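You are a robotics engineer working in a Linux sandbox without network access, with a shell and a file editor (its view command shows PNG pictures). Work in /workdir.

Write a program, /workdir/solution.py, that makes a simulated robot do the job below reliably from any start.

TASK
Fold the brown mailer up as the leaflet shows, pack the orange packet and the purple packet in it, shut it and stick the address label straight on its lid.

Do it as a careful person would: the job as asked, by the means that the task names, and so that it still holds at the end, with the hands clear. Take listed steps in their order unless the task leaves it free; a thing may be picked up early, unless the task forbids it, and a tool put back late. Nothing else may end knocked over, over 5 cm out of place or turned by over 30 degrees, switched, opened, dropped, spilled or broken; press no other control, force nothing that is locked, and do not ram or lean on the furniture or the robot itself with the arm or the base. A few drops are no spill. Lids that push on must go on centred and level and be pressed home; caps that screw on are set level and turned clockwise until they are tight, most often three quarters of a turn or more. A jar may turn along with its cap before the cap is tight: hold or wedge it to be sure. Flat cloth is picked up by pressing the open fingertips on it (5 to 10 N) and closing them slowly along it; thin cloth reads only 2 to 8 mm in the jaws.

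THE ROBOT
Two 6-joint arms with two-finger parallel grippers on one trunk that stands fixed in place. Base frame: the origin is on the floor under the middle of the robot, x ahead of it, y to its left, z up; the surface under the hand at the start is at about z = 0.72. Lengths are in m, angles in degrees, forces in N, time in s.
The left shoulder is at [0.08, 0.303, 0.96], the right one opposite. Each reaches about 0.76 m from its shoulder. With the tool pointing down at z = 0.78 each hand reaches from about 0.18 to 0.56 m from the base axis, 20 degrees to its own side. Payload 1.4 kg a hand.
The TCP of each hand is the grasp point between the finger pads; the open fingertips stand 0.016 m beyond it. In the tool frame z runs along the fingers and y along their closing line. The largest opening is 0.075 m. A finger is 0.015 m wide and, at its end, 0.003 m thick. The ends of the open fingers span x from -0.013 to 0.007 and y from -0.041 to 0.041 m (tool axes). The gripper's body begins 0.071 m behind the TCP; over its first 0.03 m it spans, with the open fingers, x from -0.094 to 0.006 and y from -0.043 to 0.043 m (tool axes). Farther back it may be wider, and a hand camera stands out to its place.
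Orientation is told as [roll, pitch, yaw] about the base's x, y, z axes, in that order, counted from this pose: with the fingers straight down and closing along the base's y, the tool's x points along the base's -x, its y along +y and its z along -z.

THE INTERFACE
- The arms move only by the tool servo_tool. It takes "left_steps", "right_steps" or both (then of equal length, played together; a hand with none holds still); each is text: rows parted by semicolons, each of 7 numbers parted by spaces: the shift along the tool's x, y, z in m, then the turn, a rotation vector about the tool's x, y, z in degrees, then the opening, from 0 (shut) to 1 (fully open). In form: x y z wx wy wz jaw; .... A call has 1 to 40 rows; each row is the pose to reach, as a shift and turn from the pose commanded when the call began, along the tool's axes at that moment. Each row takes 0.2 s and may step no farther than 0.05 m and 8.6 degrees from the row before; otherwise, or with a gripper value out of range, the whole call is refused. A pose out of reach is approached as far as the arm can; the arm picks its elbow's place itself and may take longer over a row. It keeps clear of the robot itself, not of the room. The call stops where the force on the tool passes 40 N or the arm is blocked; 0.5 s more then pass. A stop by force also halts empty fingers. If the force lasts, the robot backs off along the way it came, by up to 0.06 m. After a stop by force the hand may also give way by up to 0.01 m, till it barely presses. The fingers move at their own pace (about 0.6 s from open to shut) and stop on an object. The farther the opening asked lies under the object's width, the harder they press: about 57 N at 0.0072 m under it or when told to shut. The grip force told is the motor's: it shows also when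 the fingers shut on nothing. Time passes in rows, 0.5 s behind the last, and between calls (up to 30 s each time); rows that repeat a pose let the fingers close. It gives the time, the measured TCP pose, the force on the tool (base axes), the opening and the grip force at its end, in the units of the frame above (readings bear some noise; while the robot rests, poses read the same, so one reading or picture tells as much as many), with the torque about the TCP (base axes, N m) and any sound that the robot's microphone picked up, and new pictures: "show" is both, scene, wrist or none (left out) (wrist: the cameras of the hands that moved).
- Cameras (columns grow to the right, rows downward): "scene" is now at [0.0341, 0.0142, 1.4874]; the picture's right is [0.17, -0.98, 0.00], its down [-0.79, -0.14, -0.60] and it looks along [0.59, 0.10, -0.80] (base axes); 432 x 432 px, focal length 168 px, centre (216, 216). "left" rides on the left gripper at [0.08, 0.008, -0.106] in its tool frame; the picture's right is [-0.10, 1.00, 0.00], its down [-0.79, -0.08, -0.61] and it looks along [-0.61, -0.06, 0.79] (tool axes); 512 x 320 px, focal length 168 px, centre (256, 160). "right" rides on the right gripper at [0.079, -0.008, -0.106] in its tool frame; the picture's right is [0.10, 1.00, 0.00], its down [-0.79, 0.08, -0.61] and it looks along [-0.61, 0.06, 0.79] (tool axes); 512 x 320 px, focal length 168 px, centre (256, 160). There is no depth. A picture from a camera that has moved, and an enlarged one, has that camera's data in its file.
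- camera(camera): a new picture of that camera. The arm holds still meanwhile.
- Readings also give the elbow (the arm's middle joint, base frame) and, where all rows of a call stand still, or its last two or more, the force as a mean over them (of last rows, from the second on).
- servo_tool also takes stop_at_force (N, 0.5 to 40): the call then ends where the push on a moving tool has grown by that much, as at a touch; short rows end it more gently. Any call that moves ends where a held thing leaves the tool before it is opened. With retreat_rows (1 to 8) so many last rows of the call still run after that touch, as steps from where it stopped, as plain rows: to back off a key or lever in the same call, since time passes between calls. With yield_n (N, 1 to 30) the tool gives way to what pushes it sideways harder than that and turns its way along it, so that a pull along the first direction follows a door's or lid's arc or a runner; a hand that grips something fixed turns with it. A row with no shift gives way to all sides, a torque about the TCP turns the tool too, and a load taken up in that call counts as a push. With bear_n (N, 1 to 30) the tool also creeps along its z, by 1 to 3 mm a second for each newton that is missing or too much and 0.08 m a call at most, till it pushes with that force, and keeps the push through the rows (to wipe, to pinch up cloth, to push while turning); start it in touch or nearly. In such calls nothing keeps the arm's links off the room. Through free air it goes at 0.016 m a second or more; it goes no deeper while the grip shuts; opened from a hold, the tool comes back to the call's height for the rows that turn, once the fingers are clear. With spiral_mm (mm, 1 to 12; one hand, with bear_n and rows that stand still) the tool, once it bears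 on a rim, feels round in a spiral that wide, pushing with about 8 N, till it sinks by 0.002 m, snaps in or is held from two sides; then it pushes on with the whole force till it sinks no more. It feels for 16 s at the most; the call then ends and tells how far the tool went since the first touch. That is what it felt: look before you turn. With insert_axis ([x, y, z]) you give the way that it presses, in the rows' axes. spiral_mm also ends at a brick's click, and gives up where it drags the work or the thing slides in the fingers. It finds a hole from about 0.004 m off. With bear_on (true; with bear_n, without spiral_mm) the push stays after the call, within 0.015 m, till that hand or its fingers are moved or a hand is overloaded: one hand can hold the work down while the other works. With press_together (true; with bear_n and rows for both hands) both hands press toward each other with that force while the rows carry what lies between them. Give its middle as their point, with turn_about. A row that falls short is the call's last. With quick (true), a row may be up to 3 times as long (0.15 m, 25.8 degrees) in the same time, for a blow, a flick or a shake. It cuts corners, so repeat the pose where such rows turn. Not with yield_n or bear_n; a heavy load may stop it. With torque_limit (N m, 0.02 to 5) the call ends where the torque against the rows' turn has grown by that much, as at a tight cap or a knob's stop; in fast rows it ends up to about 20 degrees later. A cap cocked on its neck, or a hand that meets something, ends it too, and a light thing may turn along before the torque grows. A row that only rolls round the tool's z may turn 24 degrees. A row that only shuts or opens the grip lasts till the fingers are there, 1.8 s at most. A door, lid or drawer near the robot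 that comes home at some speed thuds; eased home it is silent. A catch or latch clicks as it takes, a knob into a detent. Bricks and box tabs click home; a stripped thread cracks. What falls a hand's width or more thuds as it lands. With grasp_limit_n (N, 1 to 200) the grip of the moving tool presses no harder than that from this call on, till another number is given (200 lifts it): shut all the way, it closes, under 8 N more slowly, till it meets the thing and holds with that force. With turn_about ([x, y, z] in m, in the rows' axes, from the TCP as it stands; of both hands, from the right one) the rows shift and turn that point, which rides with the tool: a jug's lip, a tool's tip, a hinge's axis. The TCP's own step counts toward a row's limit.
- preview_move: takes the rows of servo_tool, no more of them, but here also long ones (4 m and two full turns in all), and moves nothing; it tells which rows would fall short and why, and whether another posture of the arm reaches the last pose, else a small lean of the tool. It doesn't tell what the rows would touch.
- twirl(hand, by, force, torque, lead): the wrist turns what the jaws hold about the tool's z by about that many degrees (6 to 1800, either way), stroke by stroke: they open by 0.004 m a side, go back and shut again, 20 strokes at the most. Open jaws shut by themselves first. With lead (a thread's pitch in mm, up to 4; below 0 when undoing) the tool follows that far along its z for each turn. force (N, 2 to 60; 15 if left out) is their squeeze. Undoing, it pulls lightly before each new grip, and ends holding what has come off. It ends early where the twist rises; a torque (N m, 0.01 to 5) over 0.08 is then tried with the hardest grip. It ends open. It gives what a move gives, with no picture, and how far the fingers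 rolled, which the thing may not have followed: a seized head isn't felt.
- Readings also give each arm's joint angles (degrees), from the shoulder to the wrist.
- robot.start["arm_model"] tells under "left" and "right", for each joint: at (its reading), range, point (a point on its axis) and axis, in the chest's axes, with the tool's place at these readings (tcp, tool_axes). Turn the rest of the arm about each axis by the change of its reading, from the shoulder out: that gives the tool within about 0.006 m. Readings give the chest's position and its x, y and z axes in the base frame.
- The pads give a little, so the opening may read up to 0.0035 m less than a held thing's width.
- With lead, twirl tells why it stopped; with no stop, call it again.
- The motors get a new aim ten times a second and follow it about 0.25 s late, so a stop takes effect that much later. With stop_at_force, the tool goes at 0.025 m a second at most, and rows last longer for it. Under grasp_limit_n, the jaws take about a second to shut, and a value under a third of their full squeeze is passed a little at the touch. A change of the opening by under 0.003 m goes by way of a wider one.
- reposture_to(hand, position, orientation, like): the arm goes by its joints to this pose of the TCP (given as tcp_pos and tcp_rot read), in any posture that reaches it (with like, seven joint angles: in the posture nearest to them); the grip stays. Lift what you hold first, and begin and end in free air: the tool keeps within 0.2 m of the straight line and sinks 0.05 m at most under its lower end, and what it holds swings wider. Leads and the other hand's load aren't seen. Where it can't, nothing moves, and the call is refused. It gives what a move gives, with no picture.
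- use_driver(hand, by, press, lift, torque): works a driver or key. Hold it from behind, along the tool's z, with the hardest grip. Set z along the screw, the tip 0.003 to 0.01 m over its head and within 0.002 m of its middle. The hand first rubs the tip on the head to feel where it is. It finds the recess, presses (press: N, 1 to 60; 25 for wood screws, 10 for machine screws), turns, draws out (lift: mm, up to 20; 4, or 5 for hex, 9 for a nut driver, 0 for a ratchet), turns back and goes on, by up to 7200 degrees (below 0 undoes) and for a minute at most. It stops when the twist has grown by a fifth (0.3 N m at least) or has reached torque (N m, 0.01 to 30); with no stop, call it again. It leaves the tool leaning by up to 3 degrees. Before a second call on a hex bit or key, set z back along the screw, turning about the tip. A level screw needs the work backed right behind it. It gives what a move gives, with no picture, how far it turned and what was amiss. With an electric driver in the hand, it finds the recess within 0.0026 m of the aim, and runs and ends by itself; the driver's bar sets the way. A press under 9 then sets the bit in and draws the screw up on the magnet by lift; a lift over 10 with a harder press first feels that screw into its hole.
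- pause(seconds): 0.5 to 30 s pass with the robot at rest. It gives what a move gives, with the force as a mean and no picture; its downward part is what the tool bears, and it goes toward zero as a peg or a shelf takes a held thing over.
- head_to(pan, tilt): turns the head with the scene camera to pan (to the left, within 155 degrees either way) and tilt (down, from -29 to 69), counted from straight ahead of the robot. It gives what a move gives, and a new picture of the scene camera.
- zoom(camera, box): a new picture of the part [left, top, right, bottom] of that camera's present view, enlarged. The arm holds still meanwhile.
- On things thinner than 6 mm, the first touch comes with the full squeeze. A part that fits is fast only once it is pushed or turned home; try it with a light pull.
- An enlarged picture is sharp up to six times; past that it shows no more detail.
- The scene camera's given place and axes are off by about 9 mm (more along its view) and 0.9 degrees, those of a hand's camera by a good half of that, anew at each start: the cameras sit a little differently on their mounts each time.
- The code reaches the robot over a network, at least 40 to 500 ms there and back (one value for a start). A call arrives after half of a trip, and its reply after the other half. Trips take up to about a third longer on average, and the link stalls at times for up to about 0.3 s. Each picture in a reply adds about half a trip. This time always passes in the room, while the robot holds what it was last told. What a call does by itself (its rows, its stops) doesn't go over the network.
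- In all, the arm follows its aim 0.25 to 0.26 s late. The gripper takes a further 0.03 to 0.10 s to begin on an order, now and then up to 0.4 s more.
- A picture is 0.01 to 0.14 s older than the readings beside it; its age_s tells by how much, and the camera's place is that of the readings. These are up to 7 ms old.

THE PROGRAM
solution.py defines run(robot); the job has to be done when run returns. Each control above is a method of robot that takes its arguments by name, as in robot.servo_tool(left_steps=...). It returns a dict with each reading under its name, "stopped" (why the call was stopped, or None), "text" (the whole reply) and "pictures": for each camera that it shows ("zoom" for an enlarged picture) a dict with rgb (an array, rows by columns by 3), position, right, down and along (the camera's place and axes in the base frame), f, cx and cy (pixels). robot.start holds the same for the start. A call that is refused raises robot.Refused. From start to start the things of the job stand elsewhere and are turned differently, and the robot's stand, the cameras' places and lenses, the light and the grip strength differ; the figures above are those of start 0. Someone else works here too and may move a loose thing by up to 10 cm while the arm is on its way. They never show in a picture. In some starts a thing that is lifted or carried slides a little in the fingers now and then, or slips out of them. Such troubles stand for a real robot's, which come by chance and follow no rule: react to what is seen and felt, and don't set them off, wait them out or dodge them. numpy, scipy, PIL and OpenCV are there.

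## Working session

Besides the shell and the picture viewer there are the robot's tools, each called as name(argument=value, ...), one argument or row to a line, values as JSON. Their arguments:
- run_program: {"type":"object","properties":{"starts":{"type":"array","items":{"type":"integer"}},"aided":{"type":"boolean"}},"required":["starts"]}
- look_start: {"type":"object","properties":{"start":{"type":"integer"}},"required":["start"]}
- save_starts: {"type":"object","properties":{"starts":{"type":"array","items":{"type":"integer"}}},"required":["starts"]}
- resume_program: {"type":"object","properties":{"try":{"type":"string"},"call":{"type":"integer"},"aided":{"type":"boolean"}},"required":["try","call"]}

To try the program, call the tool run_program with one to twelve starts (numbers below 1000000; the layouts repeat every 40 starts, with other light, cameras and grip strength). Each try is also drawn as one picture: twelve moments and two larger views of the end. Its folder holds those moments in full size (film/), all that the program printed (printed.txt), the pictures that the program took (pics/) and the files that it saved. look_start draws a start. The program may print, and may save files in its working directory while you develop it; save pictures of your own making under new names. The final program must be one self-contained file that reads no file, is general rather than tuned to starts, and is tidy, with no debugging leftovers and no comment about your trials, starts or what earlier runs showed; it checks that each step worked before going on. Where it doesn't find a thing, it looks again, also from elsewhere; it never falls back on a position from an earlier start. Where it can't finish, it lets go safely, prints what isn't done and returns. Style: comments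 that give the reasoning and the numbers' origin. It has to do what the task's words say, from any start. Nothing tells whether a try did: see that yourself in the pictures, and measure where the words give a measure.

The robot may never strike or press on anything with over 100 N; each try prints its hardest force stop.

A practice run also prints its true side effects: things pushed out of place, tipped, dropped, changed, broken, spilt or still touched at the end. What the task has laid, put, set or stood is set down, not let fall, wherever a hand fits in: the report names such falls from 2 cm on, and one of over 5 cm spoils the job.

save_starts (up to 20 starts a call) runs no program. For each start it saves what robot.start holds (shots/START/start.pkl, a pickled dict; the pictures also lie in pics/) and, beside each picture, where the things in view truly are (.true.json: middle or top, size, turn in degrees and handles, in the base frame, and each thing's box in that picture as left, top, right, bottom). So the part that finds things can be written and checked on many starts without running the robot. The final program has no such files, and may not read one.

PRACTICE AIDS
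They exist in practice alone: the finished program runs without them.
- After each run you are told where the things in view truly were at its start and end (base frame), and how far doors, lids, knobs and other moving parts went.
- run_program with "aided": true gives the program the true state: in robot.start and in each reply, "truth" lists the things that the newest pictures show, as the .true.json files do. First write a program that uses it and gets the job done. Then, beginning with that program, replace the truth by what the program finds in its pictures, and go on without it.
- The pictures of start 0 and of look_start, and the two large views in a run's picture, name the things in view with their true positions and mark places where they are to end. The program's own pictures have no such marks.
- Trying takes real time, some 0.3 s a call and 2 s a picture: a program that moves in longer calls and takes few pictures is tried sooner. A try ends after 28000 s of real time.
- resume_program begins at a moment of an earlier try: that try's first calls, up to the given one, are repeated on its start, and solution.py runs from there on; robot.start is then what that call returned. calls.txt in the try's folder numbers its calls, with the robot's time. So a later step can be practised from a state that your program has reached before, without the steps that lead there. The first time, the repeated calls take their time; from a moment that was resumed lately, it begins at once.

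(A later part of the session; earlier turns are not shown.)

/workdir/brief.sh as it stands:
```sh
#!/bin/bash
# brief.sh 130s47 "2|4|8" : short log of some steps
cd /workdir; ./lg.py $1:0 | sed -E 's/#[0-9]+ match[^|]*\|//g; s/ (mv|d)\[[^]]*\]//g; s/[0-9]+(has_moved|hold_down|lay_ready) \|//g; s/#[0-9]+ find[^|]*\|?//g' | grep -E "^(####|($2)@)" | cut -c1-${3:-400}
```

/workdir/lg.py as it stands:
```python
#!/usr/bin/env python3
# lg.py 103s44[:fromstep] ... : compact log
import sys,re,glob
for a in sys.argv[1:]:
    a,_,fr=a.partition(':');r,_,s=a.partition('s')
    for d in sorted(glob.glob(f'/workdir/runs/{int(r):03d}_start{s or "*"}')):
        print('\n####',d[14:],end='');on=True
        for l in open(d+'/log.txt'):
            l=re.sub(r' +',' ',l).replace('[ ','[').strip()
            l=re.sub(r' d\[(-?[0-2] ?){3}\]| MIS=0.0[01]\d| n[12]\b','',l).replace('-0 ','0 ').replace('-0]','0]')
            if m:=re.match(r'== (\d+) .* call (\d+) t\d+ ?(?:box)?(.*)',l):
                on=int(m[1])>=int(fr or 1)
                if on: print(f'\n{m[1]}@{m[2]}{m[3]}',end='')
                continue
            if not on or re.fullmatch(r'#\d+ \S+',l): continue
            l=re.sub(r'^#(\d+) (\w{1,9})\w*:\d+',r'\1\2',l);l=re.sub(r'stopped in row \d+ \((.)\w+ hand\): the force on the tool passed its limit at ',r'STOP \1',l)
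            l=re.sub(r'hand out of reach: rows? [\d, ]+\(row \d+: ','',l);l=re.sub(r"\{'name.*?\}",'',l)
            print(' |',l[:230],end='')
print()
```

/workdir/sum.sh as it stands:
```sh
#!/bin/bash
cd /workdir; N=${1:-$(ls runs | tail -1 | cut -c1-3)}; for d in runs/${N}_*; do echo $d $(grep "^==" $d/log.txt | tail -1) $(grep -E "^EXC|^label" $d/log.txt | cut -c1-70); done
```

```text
truly, at the start (base frame, m): brown mailer middle [0.343, 0.047, 0.721], turned -159.0 degrees; orange packet middle [0.349, 0.325, 0.728], turned 180.0 degrees; brown mailer inside top [0.344, 0.043, 0.723], turned -159.0 degrees; purple packet middle [0.565, 0.293, 0.728], turned -71.0 degrees; address label middle [0.371, -0.349, 0.795], turned -81.0 degrees; brown mailer right back ear middle [0.275, -0.063, 0.721], turned to 0.0 degrees (shut 90.0, open 0.0); brown mailer right lid wing middle [0.314, -0.134, 0.721], turned to 0.0 degrees (shut 90.0, open 0.0); brown mailer back wall middle [0.372, -0.028, 0.721], turned to -0.0 degrees (shut 90.0, open 0.0); brown mailer lid middle [0.399, -0.101, 0.721], turned to -0.0 degrees (shut 90.0, open 0.0); brown mailer left front ear middle [0.411, 0.157, 0.721], turned to -0.0 degrees (shut 90.0, open 0.0); brown mailer right outer wall middle [0.239, 0.008, 0.721], turned to -0.0 degrees (shut 90.0, open 0.0); brown mailer front wall middle [0.314, 0.122, 0.721], turned to 0.0 degrees (shut 90.0, open 0.0); brown mailer right wall top middle [0.21, -0.003, 0.721], turned to -0.0 degrees (shut 90.0, open 0.0); brown mailer tuck flap middle [0.426, -0.171, 0.721], turned to -0.0 degrees (shut 90.0, open 0.0); brown mailer right inner wall middle [0.182, -0.014, 0.721], turned to -0.0 degrees (shut 90.0, open 0.0); brown mailer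 left lid wing middle [0.486, -0.069, 0.721], turned to 0.0 degrees (shut 90.0, open 0.0)
truly, at the end (base frame, m): brown mailer middle [0.387, -0.026, 0.721], turned -70.0 degrees; purple packet middle [0.39, -0.039, 0.747], turned -70.0 degrees; address label middle [0.392, -0.044, 0.776], turned -70.0 degrees; pin cap middle [0.28, 0.585, 0.738], turned -47.0 degrees; axle cap middle [0.345, 0.584, 0.742], turned 81.0 degrees; die spring middle [0.26, -0.634, 0.73], turned -90.0 degrees; label feeder middle [0.418, -0.342, 0.757], turned -81.0 degrees; side guide middle [0.35, -0.61, 0.728], turned -90.0 degrees; wooden hub middle [0.29, 0.665, 0.746], turned -118.0 degrees; bobbin cradle middle [0.365, 0.63, 0.73], turned -90.0 degrees; die spring middle [0.26, -0.686, 0.73], turned -90.0 degrees; paper bobbin middle [0.42, 0.66, 0.777], turned -118.0 degrees; side guide middle [0.35, -0.66, 0.728], turned -90.0 degrees; feed block middle [0.455, -0.625, 0.738], turned -90.0 degrees; die spring middle [0.26, -0.738, 0.73], turned -90.0 degrees; pressure bar middle [0.355, -0.72, 0.726], turned -90.0 degrees
truly, parts that move: brown mailer right back ear turns from 90 (shut) to 0 (open) degrees: 0 at the start, -17.4 to 152.6 on the way, 89.4 at the end; brown mailer right lid wing turns from 90 (shut) to 0 (open) degrees: 0 at the start, 0 to 160 on the way, 91.6 at the end; brown mailer back wall turns from 90 (shut) to 0 (open) degrees: -0 at the start, -0 to 144 on the way, 88 at the end; brown mailer lid turns from 90 (shut) to 0 (open) degrees: -0 at the start, -5.2 to 95 on the way, 94.5 at the end; brown mailer left front ear turns from 90 (shut) to 0 (open) degrees: -0 at the start, -24.6 to 153.7 on the way, 89.4 at the end; brown mailer right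 outer wall turns from 90 (shut) to 0 (open) degrees: -0 at the start, -0.1 to 90.5 on the way, 89.5 at the end; brown mailer front wall turns from 90 (shut) to 0 (open) degrees: 0 at the start, 0 to 145.1 on the way, 86.1 at the end; brown mailer right wall top turns from 90 (shut) to 0 (open) degrees: -0 at the start, -0.6 to 98 on the way, 84.5 at the end

start 228: the program ran to its end; ended at 1094 s after 451 calls; force stops 0; side effects: none; picture: runs/149_start228/film.png
truly, at the start (base frame, m): brown mailer middle [0.392, 0.026, 0.721], turned -84.0 degrees; orange packet middle [0.443, 0.39, 0.728], turned 49.0 degrees; brown mailer inside top [0.396, 0.027, 0.723], turned -84.0 degrees; purple packet middle [0.504, 0.243, 0.728], turned -173.0 degrees; address label middle [0.443, -0.289, 0.795], turned -108.0 degrees; brown mailer right front ear middle [0.324, -0.084, 0.721], turned to -0.0 degrees (shut 90.0, open 0.0); brown mailer left inner wall middle [0.374, 0.198, 0.721], turned to 0.0 degrees (shut 90.0, open 0.0); brown mailer left wall top middle [0.377, 0.167, 0.721], turned to 0.0 degrees (shut 90.0, open 0.0); brown mailer right outer wall middle [0.403, -0.084, 0.721], turned to -0.0 degrees (shut 90.0, open 0.0); brown mailer right wall top middle [0.406, -0.115, 0.721], turned to 0.0 degrees (shut 90.0, open 0.0); brown mailer left outer wall middle [0.38, 0.137, 0.721], turned to -0.0 degrees (shut 90.0, open 0.0); brown mailer right inner wall middle [0.41, -0.145, 0.721], turned to 0.0 degrees (shut 90.0, open 0.0); brown mailer front wall middle [0.312, 0.018, 0.721], turned to 0.0 degrees (shut 90.0, open 0.0); brown mailer left front ear middle [0.303, 0.12, 0.721], turned to -0.0 degrees (shut 90.0, open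 0.0); brown mailer left back ear middle [0.459, 0.137, 0.721], turned to 0.0 degrees (shut 90.0, open 0.0); brown mailer right back ear middle [0.481, -0.068, 0.721], turned to 0.0 degrees (shut 90.0, open 0.0)
truly, at the end (base frame, m): brown mailer middle [0.402, -0.016, 0.721], turned -67.0 degrees; purple packet middle [0.403, -0.02, 0.747], turned 113.0 degrees; address label middle [0.41, -0.034, 0.776], turned -68.0 degrees; die spring middle [0.31, -0.584, 0.73], turned -90.0 degrees; side guide middle [0.4, -0.56, 0.728], turned -90.0 degrees; die spring middle [0.31, -0.636, 0.73], turned -90.0 degrees; axle cap middle [0.395, 0.634, 0.742], turned 81.0 degrees; side guide middle [0.4, -0.61, 0.728], turned -90.0 degrees; die spring middle [0.31, -0.688, 0.73], turned -90.0 degrees; label feeder middle [0.489, -0.304, 0.757], turned -108.0 degrees; wooden hub middle [0.34, 0.715, 0.746], turned -118.0 degrees; pressure bar middle [0.405, -0.67, 0.726], turned -90.0 degrees; feed block middle [0.505, -0.575, 0.738], turned -90.0 degrees; bobbin cradle middle [0.415, 0.68, 0.73], turned -90.0 degrees; die spring middle [0.31, -0.74, 0.73], turned -90.0 degrees; paper bobbin middle [0.47, 0.71, 0.777], turned -118.0 degrees
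truly, parts that move: brown mailer right front ear turns from 90 (shut) to 0 (open) degrees: -0 at the start, -27.9 to 153.8 on the way, 89.4 at the end; brown mailer left inner wall turns from 90 (shut) to 0 (open) degrees: 0 at the start, -3.9 to 99.9 on the way, 92.1 at the end; brown mailer left wall top turns from 90 (shut) to 0 (open) degrees: 0 at the start, -0.4 to 98.9 on the way, 87.1 at the end; brown mailer right outer wall turns from 90 (shut) to 0 (open) degrees: -0 at the start, -0.2 to 90.5 on the way, 89.5 at the end; brown mailer right wall top turns from 90 (shut) to 0 (open) degrees: 0 at the start, -0.5 to 99 on the way, 85.8 at the end; brown mailer left outer wall turns from 90 (shut) to 0 (open) degrees: -0 at the start, -0 to 90.8 on the way, 89.5 at the end; brown mailer right inner wall turns from 90 (shut) to 0 (open) degrees: 0 at the start, -4 to 98.1 on the way, 93.5 at the end; brown mailer front wall turns from 90 (shut) to 0 (open) degrees: 0 at the start, 0 to 146.8 on the way, 87 at the end

start 211: the program ran to its end; ended at 1192 s after 539 calls; force stops 1, the hardest at 40 N; side effects: none; picture: runs/149_start211/film.png
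truly, at the start (base frame, m): brown mailer middle [0.381, 0.195, 0.721], turned -105.0 degrees; orange packet middle [0.262, 0.349, 0.728], turned -152.0 degrees; brown mailer inside top [0.385, 0.194, 0.723], turned -105.0 degrees; purple packet middle [0.554, 0.339, 0.728], turned 84.0 degrees; address label middle [0.343, -0.269, 0.795], turned -105.0 degrees; brown mailer left front ear middle [0.332, 0.315, 0.721], turned to -0.0 degrees (shut 90.0, open 0.0); brown mailer right inner wall middle [0.336, 0.029, 0.721], turned to 0.0 degrees (shut 90.0, open 0.0); brown mailer right wall top middle [0.344, 0.058, 0.721], turned to 0.0 degrees (shut 90.0, open 0.0); brown mailer right front ear middle [0.278, 0.116, 0.721], turned to -0.0 degrees (shut 90.0, open 0.0); brown mailer right outer wall middle [0.352, 0.088, 0.721], turned to -0.0 degrees (shut 90.0, open 0.0); brown mailer left outer wall middle [0.41, 0.302, 0.721], turned to -0.0 degrees (shut 90.0, open 0.0); brown mailer front wall middle [0.304, 0.216, 0.721], turned to 0.0 degrees (shut 90.0, open 0.0); brown mailer left wall top middle [0.418, 0.332, 0.721], turned to 0.0 degrees (shut 90.0, open 0.0); brown mailer left inner wall middle [0.426, 0.361, 0.721], turned to 0.0 degrees (shut 90.0, open 0.0); brown mailer right back ear middle [0.43, 0.075, 0.721], turned to 0.0 degrees (shut 90.0, open 0.0); brown mailer left back ear middle [0.484, 0.274, 0.721], turned to 0.0 degrees (shut 90.0, open 0.0)
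truly, at the end (base frame, m): brown mailer middle [0.409, -0.012, 0.721], turned -65.0 degrees; purple packet middle [0.412, -0.011, 0.747], turned -67.0 degrees; address label middle [0.421, -0.028, 0.776], turned -65.0 degrees; die spring middle [0.26, -0.584, 0.73], turned -90.0 degrees; side guide middle [0.35, -0.56, 0.728], turned -90.0 degrees; pin cap middle [0.28, 0.635, 0.738], turned -47.0 degrees; die spring middle [0.26, -0.636, 0.73], turned -90.0 degrees; label feeder middle [0.389, -0.282, 0.757], turned -105.0 degrees; axle cap middle [0.345, 0.634, 0.742], turned 81.0 degrees; side guide middle [0.35, -0.61, 0.728], turned -90.0 degrees; feed block middle [0.455, -0.575, 0.738], turned -90.0 degrees; die spring middle [0.26, -0.688, 0.73], turned -90.0 degrees; pressure bar middle [0.355, -0.67, 0.726], turned -90.0 degrees; wooden hub middle [0.29, 0.715, 0.746], turned -118.0 degrees; bobbin cradle middle [0.365, 0.68, 0.73], turned -90.0 degrees; die spring middle [0.26, -0.74, 0.73], turned -90.0 degrees
truly, parts that move: brown mailer left front ear turns from 90 (shut) to 0 (open) degrees: -0 at the start, -39.7 to 161.7 on the way, 89.4 at the end; brown mailer right inner wall turns from 90 (shut) to 0 (open) degrees: 0 at the start, -3.8 to 111.2 on the way, 98.8 at the end; brown mailer right wall top turns from 90 (shut) to 0 (open) degrees: 0 at the start, -0.7 to 94.9 on the way, 80.4 at the end; brown mailer right front ear turns from 90 (shut) to 0 (open) degrees: -0 at the start, -39.7 to 153 on the way, 89.4 at the end; brown mailer right outer wall turns from 90 (shut) to 0 (open) degrees: -0 at the start, -0.1 to 90.5 on the way, 89.5 at the end; brown mailer left outer wall turns from 90 (shut) to 0 (open) degrees: -0 at the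 start, -0.1 to 90.6 on the way, 89.5 at the end; brown mailer front wall turns from 90 (shut) to 0 (open) degrees: 0 at the start, 0 to 149.5 on the way, 88.7 at the end; brown mailer left wall top turns from 90 (shut) to 0 (open) degrees: 0 at the start, -0.4 to 93.1 on the way, 82.6 at the end

start 204: the program ran to its end; ended at 1292 s after 563 calls; force stops 1, the hardest at 40 N; side effects: none; picture: runs/149_start204/film.png
truly, at the start (base frame, m): brown mailer middle [0.482, 0.138, 0.721], turned 153.0 degrees; orange packet middle [0.371, 0.377, 0.728], turned -80.0 degrees; brown mailer inside top [0.48, 0.135, 0.723], turned 153.0 degrees; purple packet middle [0.54, 0.371, 0.728], turned 140.0 degrees; address label middle [0.551, -0.284, 0.795], turned -58.0 degrees; brown mailer right lid wing middle [0.328, 0.039, 0.721], turned to 0.0 degrees (shut 90.0, open 0.0); brown mailer tuck flap middle [0.375, -0.069, 0.721], turned to -0.0 degrees (shut 90.0, open 0.0); brown mailer lid middle [0.41, -0.003, 0.721], turned to -0.0 degrees (shut 90.0, open 0.0); brown mailer right back ear middle [0.355, 0.115, 0.721], turned to 0.0 degrees (shut 90.0, open 0.0); brown mailer right inner wall middle [0.329, 0.217, 0.721], turned to 0.0 degrees (shut 90.0, open 0.0); brown mailer right wall top middle [0.356, 0.203, 0.721], turned to 0.0 degrees (shut 90.0, open 0.0); brown mailer back wall middle [0.445, 0.067, 0.721], turned to -0.0 degrees (shut 90.0, open 0.0); brown mailer right outer wall middle [0.384, 0.189, 0.721], turned to -0.0 degrees (shut 90.0, open 0.0); brown mailer left lid wing middle [0.491, -0.045, 0.721], turned to 0.0 degrees (shut 90.0, open 0.0); brown mailer right front ear middle [0.427, 0.255, 0.721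], turned to -0.0 degrees (shut 90.0, open 0.0); brown mailer left back ear middle [0.538, 0.021, 0.721], turned to 0.0 degrees (shut 90.0, open 0.0)
truly, at the end (base frame, m): brown mailer middle [0.399, -0.021, 0.721], turned -65.0 degrees; purple packet middle [0.4, -0.026, 0.747], turned 116.0 degrees; address label middle [0.409, -0.037, 0.776], turned -65.0 degrees; die spring middle [0.36, -0.584, 0.73], turned -90.0 degrees; die spring middle [0.36, -0.636, 0.73], turned -90.0 degrees; side guide middle [0.45, -0.56, 0.728], turned -90.0 degrees; side guide middle [0.45, -0.61, 0.728], turned -90.0 degrees; axle cap middle [0.445, 0.634, 0.742], turned 81.0 degrees; die spring middle [0.36, -0.688, 0.73], turned -90.0 degrees; pressure bar middle [0.455, -0.67, 0.726], turned -90.0 degrees; die spring middle [0.36, -0.74, 0.73], turned -90.0 degrees; bobbin cradle middle [0.465, 0.68, 0.73], turned -90.0 degrees; feed block middle [0.555, -0.575, 0.738], turned -90.0 degrees; pressure bar middle [0.455, -0.73, 0.726], turned -90.0 degrees; paper bobbin middle [0.52, 0.71, 0.777], turned -118.0 degrees; brown mailer right front ear middle [0.406, -0.106, 0.748], turned to 89.4 degrees (shut 90.0, open 0.0)
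truly, parts that move: brown mailer right lid wing turns from 90 (shut) to 0 (open) degrees: 0 at the start, 0 to 161.9 on the way, 92.6 at the end; brown mailer tuck flap turns from 90 (shut) to 0 (open) degrees: -0 at the start, -1.5 to 122.4 on the way, 85.8 at the end; brown mailer lid turns from 90 (shut) to 0 (open) degrees: -0 at the start, -5.1 to 93.4 on the way, 93.4 at the end; brown mailer right back ear turns from 90 (shut) to 0 (open) degrees: 0 at the start, -25 to 154.1 on the way, 89.4 at the end; brown mailer right inner wall turns from 90 (shut) to 0 (open) degrees: 0 at the start, -3.1 to 100.4 on the way, 95.7 at the end; brown mailer right wall top turns from 90 (shut) to 0 (open) degrees: 0 at the start, -0.6 to 98.4 on the way, 83.5 at the end; brown mailer back wall turns from 90 (shut) to 0 (open) degrees: -0 at the start, -0.2 to 146.8 on the way, 89.2 at the end; brown mailer right outer wall turns from 90 (shut) to 0 (open) degrees: -0 at the start, -0.7 to 90.5 on the way, 89.5 at the end

start 229: the program ran to its end; ended at 1104 s after 516 calls; force stops 2, the hardest at 40 N; side effects: none; picture: runs/149_start229/film.png
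truly, at the start (base frame, m): brown mailer middle [0.331, -0.037, 0.721], turned -89.0 degrees; orange packet middle [0.526, 0.288, 0.728], turned -117.0 degrees; brown mailer inside top [0.335, -0.037, 0.723], turned -89.0 degrees; purple packet middle [0.527, 0.165, 0.728], turned 88.0 degrees; address label middle [0.391, -0.297, 0.795], turned -75.0 degrees; label feeder middle [0.438, -0.284, 0.757], turned -75.0 degrees; brown mailer right wall top middle [0.335, -0.179, 0.721], turned to 0.0 degrees (shut 90.0, open 0.0); brown mailer right inner wall middle [0.335, -0.209, 0.721], turned to 0.0 degrees (shut 90.0, open 0.0); brown mailer right back ear middle [0.412, -0.138, 0.721], turned to 0.0 degrees (shut 90.0, open 0.0); brown mailer right outer wall middle [0.334, -0.148, 0.721], turned to -0.0 degrees (shut 90.0, open 0.0); brown mailer right lid wing middle [0.492, -0.125, 0.721], turned to 0.0 degrees (shut 90.0, open 0.0); brown mailer right front ear middle [0.255, -0.141, 0.721], turned to -0.0 degrees (shut 90.0, open 0.0); brown mailer back wall middle [0.411, -0.035, 0.721], turned to -0.0 degrees (shut 90.0, open 0.0); brown mailer lid middle [0.489, -0.033, 0.721], turned to -0.0 degrees (shut 90.0, open 0.0); brown mailer front wall middle [0.251, -0.039, 0.721], turned to 0.0 degrees (shut 90.0, open 0.0); brown mailer tuck flap middle [0.564, -0.031, 0.721], turned to -0.0 degrees (shut 90.0, open 0.0)
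truly, at the end (base frame, m): brown mailer middle [0.4, -0.003, 0.721], turned -62.0 degrees; purple packet middle [0.403, -0.009, 0.747], turned 118.0 degrees; address label middle [0.414, -0.019, 0.776], turned -63.0 degrees; die spring middle [0.26, -0.584, 0.73], turned -90.0 degrees; side guide middle [0.35, -0.56, 0.728], turned -90.0 degrees; axle cap middle [0.345, 0.634, 0.742], turned 81.0 degrees; side guide middle [0.35, -0.61, 0.728], turned -90.0 degrees; die spring middle [0.26, -0.636, 0.73], turned -90.0 degrees; label feeder middle [0.438, -0.284, 0.757], turned -75.0 degrees; feed block middle [0.455, -0.575, 0.738], turned -90.0 degrees; wooden hub middle [0.29, 0.715, 0.746], turned -118.0 degrees; die spring middle [0.26, -0.688, 0.73], turned -90.0 degrees; pressure bar middle [0.355, -0.67, 0.726], turned -90.0 degrees; bobbin cradle middle [0.365, 0.68, 0.73], turned -90.0 degrees; paper bobbin middle [0.42, 0.71, 0.777], turned -118.0 degrees; slotted cheek middle [0.47, -0.665, 0.749], turned -90.0 degrees
truly, parts that move: brown mailer right wall top turns from 90 (shut) to 0 (open) degrees: 0 at the start, -0.5 to 97.9 on the way, 81.2 at the end; brown mailer right inner wall turns from 90 (shut) to 0 (open) degrees: 0 at the start, -2.1 to 109.9 on the way, 97.9 at the end; brown mailer right back ear turns from 90 (shut) to 0 (open) degrees: 0 at the start, -15.2 to 151.7 on the way, 89.4 at the end; brown mailer right outer wall turns from 90 (shut) to 0 (open) degrees: -0 at the start, -0.5 to 90.5 on the way, 89.5 at the end; brown mailer right lid wing turns from 90 (shut) to 0 (open) degrees: 0 at the start, 0 to 161.4 on the way, 95.1 at the end; brown mailer right front ear turns from 90 (shut) to 0 (open) degrees: -0 at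 the start, -27.9 to 161.5 on the way, 89.4 at the end; brown mailer back wall turns from 90 (shut) to 0 (open) degrees: -0 at the start, -0.1 to 143.4 on the way, 86.9 at the end; brown mailer lid turns from 90 (shut) to 0 (open) degrees: -0 at the start, -5 to 95.9 on the way, 95.7 at the end

start 231: the program ran to its end; ended at 1308 s after 565 calls; force stops 0; side effects: none; picture: runs/149_start231/film.png
truly, at the start (base frame, m): brown mailer middle [0.432, -0.136, 0.721], turned -20.0 degrees; orange packet middle [0.371, 0.169, 0.728], turned 65.0 degrees; brown mailer inside top [0.434, -0.132, 0.723], turned -20.0 degrees; purple packet middle [0.45, 0.282, 0.728], turned 154.0 degrees; address label middle [0.468, -0.475, 0.795], turned -66.0 degrees; brown mailer front wall middle [0.405, -0.21, 0.721], turned to 0.0 degrees (shut 90.0, open 0.0); brown mailer left lid wing middle [0.401, 0.045, 0.721], turned to 0.0 degrees (shut 90.0, open 0.0); brown mailer right front ear middle [0.502, -0.245, 0.721], turned to -0.0 degrees (shut 90.0, open 0.0); brown mailer left back ear middle [0.363, -0.026, 0.721], turned to 0.0 degrees (shut 90.0, open 0.0); brown mailer left front ear middle [0.309, -0.174, 0.721], turned to -0.0 degrees (shut 90.0, open 0.0); brown mailer right outer wall middle [0.537, -0.174, 0.721], turned to -0.0 degrees (shut 90.0, open 0.0); brown mailer left inner wall middle [0.271, -0.076, 0.721], turned to 0.0 degrees (shut 90.0, open 0.0); brown mailer left wall top middle [0.299, -0.087, 0.721], turned to 0.0 degrees (shut 90.0, open 0.0); brown mailer left outer wall middle [0.328, -0.097, 0.721], turned to -0.0 degrees (shut 90.0, open 0.0); brown mailer lid middle [0.487, 0.013, 0.721], turned to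 -0.0 degrees (shut 90.0, open 0.0); brown mailer right wall top middle [0.566, -0.185, 0.721], turned to 0.0 degrees (shut 90.0, open 0.0)
truly, at the end (base frame, m): brown mailer middle [0.399, -0.025, 0.721], turned -69.0 degrees; orange packet middle [0.4, -0.027, 0.731], turned -70.0 degrees; purple packet middle [0.4, -0.033, 0.747], turned 111.0 degrees; address label middle [0.408, -0.043, 0.776], turned -68.0 degrees; wooden hub middle [0.34, 0.565, 0.746], turned -118.0 degrees; axle cap middle [0.395, 0.484, 0.742], turned 81.0 degrees; bobbin cradle middle [0.415, 0.53, 0.73], turned -90.0 degrees; paper bobbin middle [0.47, 0.56, 0.777], turned -118.0 degrees; label feeder middle [0.512, -0.455, 0.757], turned -66.0 degrees; die spring middle [0.31, -0.734, 0.73], turned -90.0 degrees; side guide middle [0.4, -0.71, 0.728], turned -90.0 degrees; die spring middle [0.31, -0.786, 0.73], turned -90.0 degrees; side guide middle [0.4, -0.76, 0.728], turned -90.0 degrees; brown mailer right front ear middle [0.399, -0.111, 0.749], turned to 89.4 degrees (shut 90.0, open 0.0); feed block middle [0.505, -0.725, 0.738], turned -90.0 degrees; brown mailer right wall top middle [0.428, -0.1, 0.777], turned to 83.7 degrees (shut 90.0, open 0.0)
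truly, parts that move: brown mailer front wall turns from 90 (shut) to 0 (open) degrees: 0 at the start, 0 to 145.6 on the way, 86.4 at the end; brown mailer left lid wing turns from 90 (shut) to 0 (open) degrees: 0 at the start, 0 to 165.9 on the way, 96.4 at the end; brown mailer right front ear turns from 90 (shut) to 0 (open) degrees: -0 at the start, -26 to 152.7 on the way, 89.4 at the end; brown mailer left back ear turns from 90 (shut) to 0 (open) degrees: 0 at the start, -13.7 to 148.6 on the way, 89.4 at the end; brown mailer left front ear turns from 90 (shut) to 0 (open) degrees: -0 at the start, -26 to 155.6 on the way, 89.4 at the end; brown mailer right outer wall turns from 90 (shut) to 0 (open) degrees: -0 at the start, -0.3 to 90.5 on the way, 89.5 at the end; brown mailer left inner wall turns from 90 (shut) to 0 (open) degrees: 0 at the start, -3.1 to 99.7 on the way, 98 at the end; brown mailer left wall top turns from 90 (shut) to 0 (open) degrees: 0 at the start, -0.3 to 91.2 on the way, 81.2 at the end
```

```bash
cd /workdir; ./sum.sh
```

```text
runs/149_start204 == 20 END call 562 t1290 box [402 -24] -65 label [18.7 2.3] -0.0 {'name': 'address label', 'centre': [0.409, -0.
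runs/149_start211 == 20 END call 538 t1190 box [397 -15] -66 label [19.6 4.1] -0.0 {'name': 'address label', 'centre': [0.421, -0.
runs/149_start216 == 20 END call 476 t1116 box [401 -22] -64 label [20.1 2.8] -1.0 {'name': 'address label', 'centre': [0.425, -0.
runs/149_start220 == 20 END call 495 t1187 box [400 -25] -63 label [21.5 -0.5] 1.0 {'name': 'address label', 'centre': [0.413, -0.0
runs/149_start221 == 20 END call 537 t1238 box [394 -20] -68 label [19.6 2.6] -0.0 {'name': 'address label', 'centre': [0.398, -0.
runs/149_start222 == 20 END call 485 t1055 box [400 -24] -64 label [18.3 1.4] -0.0 {'name': 'address label', 'centre': [0.406, -0.
runs/149_start223 == 20 END call 570 t1283 box [397 -22] -63 label [19.2 -0. ] -1.0 {'name': 'address label', 'centre': [0.41, -0.0
runs/149_start224 == 20 END call 549 t1194 box [395 -22] -69 label [17.7 -0.8] 1.0 {'name': 'address label', 'centre': [0.405, -0.0
runs/149_start227 == 20 END call 520 t1162 box [392 -17] -69 label [18.6 -1.5] 0.0 {'name': 'address label', 'centre': [0.392, -0.0
runs/149_start228 == 20 END call 450 t1092 box [394 -16] -66 label [19.7 0.3] -1.0 {'name': 'address label', 'centre': [0.41, -0.0
runs/149_start229 == 20 END call 515 t1103 box [396 -17] -64 label [20.7 4.8] -1.0 {'name': 'address label', 'centre': [0.414, -0.
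runs/149_start231 == 20 END call 564 t1306 box [393 -21] -68 label [20. 2.] 1.0 {'name': 'address label', 'centre': [0.408, -0.043
```

```bash
cd /workdir && ls && wc -l src/* && cat mk.sh && cat sum.sh
```

```text
brief.sh
dev
last.sh
lg.py
lg.sh
mk.sh
old
pic.sh
pics
runs
shots
solution.py
src
start0
sum.sh
tools
tr.sh
   130 src/10_geometry.py
    70 src/20_kinematics.py
   157 src/30_vision.py
    62 src/40_blank.py
   204 src/45_panels.py
   199 src/50_rig.py
    77 src/60_calibrate.py
   106 src/65_things.py
   129 src/70_bench.py
   171 src/71_placing.py
   238 src/72_walls.py
    48 src/74_ears.py
   162 src/76_sides.py
    28 src/78_flaps.py
    92 src/80_packets.py
   100 src/85_lid.py
   132 src/88_label.py
    73 src/90_job.py
  2178 total
#!/bin/bash
# dev build: src + harness [+ experiment file].  mk.sh [run-number first-step [stop-step]] ; X=file adds an experiment
cd /workdir; cat src/*.py dev/harness.py $X > solution.py
if [ -n "$2" ]; then D=$(basename runs/$(printf %03d ${1%%s*})_start$([[ $1 == *s* ]] && echo ${1#*s} || echo "*")); echo "RESUME=('$D',$2)" >> solution.py; echo $D $(python3 -c "import pickle;print(pickle.load(open('runs/$D/state_$2.pkl','rb'))[0])"); fi
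[ -n "$3" ] && echo "STOP=$3" >> solution.py
[ -n "$STOP" ] && echo "STOP=$STOP" >> solution.py
python3 -c "exec(open('solution.py').read())"
#!/bin/bash
cd /workdir; N=${1:-$(ls runs | tail -1 | cut -c1-3)}; for d in runs/${N}_*; do echo $d $(grep "^==" $d/log.txt | tail -1) $(grep -E "^EXC|^label" $d/log.txt | cut -c1-70); done
```

```bash
cd /workdir && ./sum.sh 149 2>&1 | cut -c1-260 | head -60; ./brief.sh 149s221 "16|17" 400
```

```text
runs/149_start204 == 20 END call 562 t1290 box [402 -24] -65 label [18.7 2.3] -0.0 {'name': 'address label', 'centre': [0.409, -0.
runs/149_start211 == 20 END call 538 t1190 box [397 -15] -66 label [19.6 4.1] -0.0 {'name': 'address label', 'centre': [0.421, -0.
runs/149_start216 == 20 END call 476 t1116 box [401 -22] -64 label [20.1 2.8] -1.0 {'name': 'address label', 'centre': [0.425, -0.
runs/149_start220 == 20 END call 495 t1187 box [400 -25] -63 label [21.5 -0.5] 1.0 {'name': 'address label', 'centre': [0.413, -0.0
runs/149_start221 == 20 END call 537 t1238 box [394 -20] -68 label [19.6 2.6] -0.0 {'name': 'address label', 'centre': [0.398, -0.
runs/149_start222 == 20 END call 485 t1055 box [400 -24] -64 label [18.3 1.4] -0.0 {'name': 'address label', 'centre': [0.406, -0.
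runs/149_start223 == 20 END call 570 t1283 box [397 -22] -63 label [19.2 -0. ] -1.0 {'name': 'address label', 'centre': [0.41, -0.0
runs/149_start224 == 20 END call 549 t1194 box [395 -22] -69 label [17.7 -0.8] 1.0 {'name': 'address label', 'centre': [0.405, -0.0
runs/149_start227 == 20 END call 520 t1162 box [392 -17] -69 label [18.6 -1.5] 0.0 {'name': 'address label', 'centre': [0.392, -0.0
runs/149_start228 == 20 END call 450 t1092 box [394 -16] -66 label [19.7 0.3] -1.0 {'name': 'address label', 'centre': [0.41, -0.0
runs/149_start229 == 20 END call 515 t1103 box [396 -17] -64 label [20.7 4.8] -1.0 {'name': 'address label', 'centre': [0.414, -0.
runs/149_start231 == 20 END call 564 t1306 box [393 -21] -68 label [20. 2.] 1.0 {'name': 'address label', 'centre': [0.408, -0.043
#### 149_start221
16@311 [406 50] -92 |   320has_moved Lw=98. | #329 match is_packed:4 [403 47] -92 c0.44
17@329 [406 50] -92 |     #363 match is_packed:4 [401 47] -92 c0.88
```

```bash
cd /workdir && ./lg.py 149s221:17 | cut -c1-260 | head -80; ls runs/149_start221 | head -40
```

```text
#### 149_start221
17@329 [406 50] -92 | #331 match likeliest:1 [670 236] 24 c0.84 | #347 match likeliest:1 [598 252] 24 c0.85 | #348 find purple packet [596 251] 28 c0.97 | #350 match pack:14 [596 253] 28 c0.95 | #363 match is_packed:4 [401 47] -92 c0.88
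18@363 [406 50] -92 | 376shut_mail d[2 -3 -1] MIS=0.029 Lid=37. Tk=32 | 377has_moved mv[-1 3 1] | 400shut_mail d[2 -1 -3] Tk=69 | 401has_moved mv[-1 1 2] | 425shut_mail d[-2 14 -1] Lid=87/95 Tk=100/84 | 426has_moved mv[2 -14 1] | 428shut_mail Tk=92/84
19@430 [396 50] -88 | #432 match likeliest:1 [466 -272] 84 c0.74 | #435 match likeliest:1 [466 -272] 84 c0.74 | #437 match likeliest:1 [466 -272] 84 c0.78 | #439 match likeliest:1 [466 -272] 84 c0.73 | #441 match likeliest:1 [466 -272] 84 c0.74 | #443 match li
20@537 [394 -20] -68 | label [19.6 2.6] -0.0  {'Rfe': 89.4}
calls.txt
film
film.png
log.txt
pics
printed.txt
s0003.jpg
s0003.pkl
s0028.jpg
s0028.pkl
s0030.jpg
s0030.pkl
s0031.jpg
s0031.pkl
s0032.jpg
s0032.pkl
s0033.jpg
s0033.pkl
s0050.jpg
s0050.pkl
s0051.jpg
s0051.pkl
s0052.jpg
s0052.pkl
s0053.jpg
s0053.pkl
s0060.jpg
s0060.pkl
s0067.jpg
s0067.pkl
s0069.jpg
s0069.pkl
s0072.jpg
s0072.pkl
s0077.jpg
s0077.pkl
s0082.jpg
s0082.pkl
s0093.jpg
s0093.pkl
```

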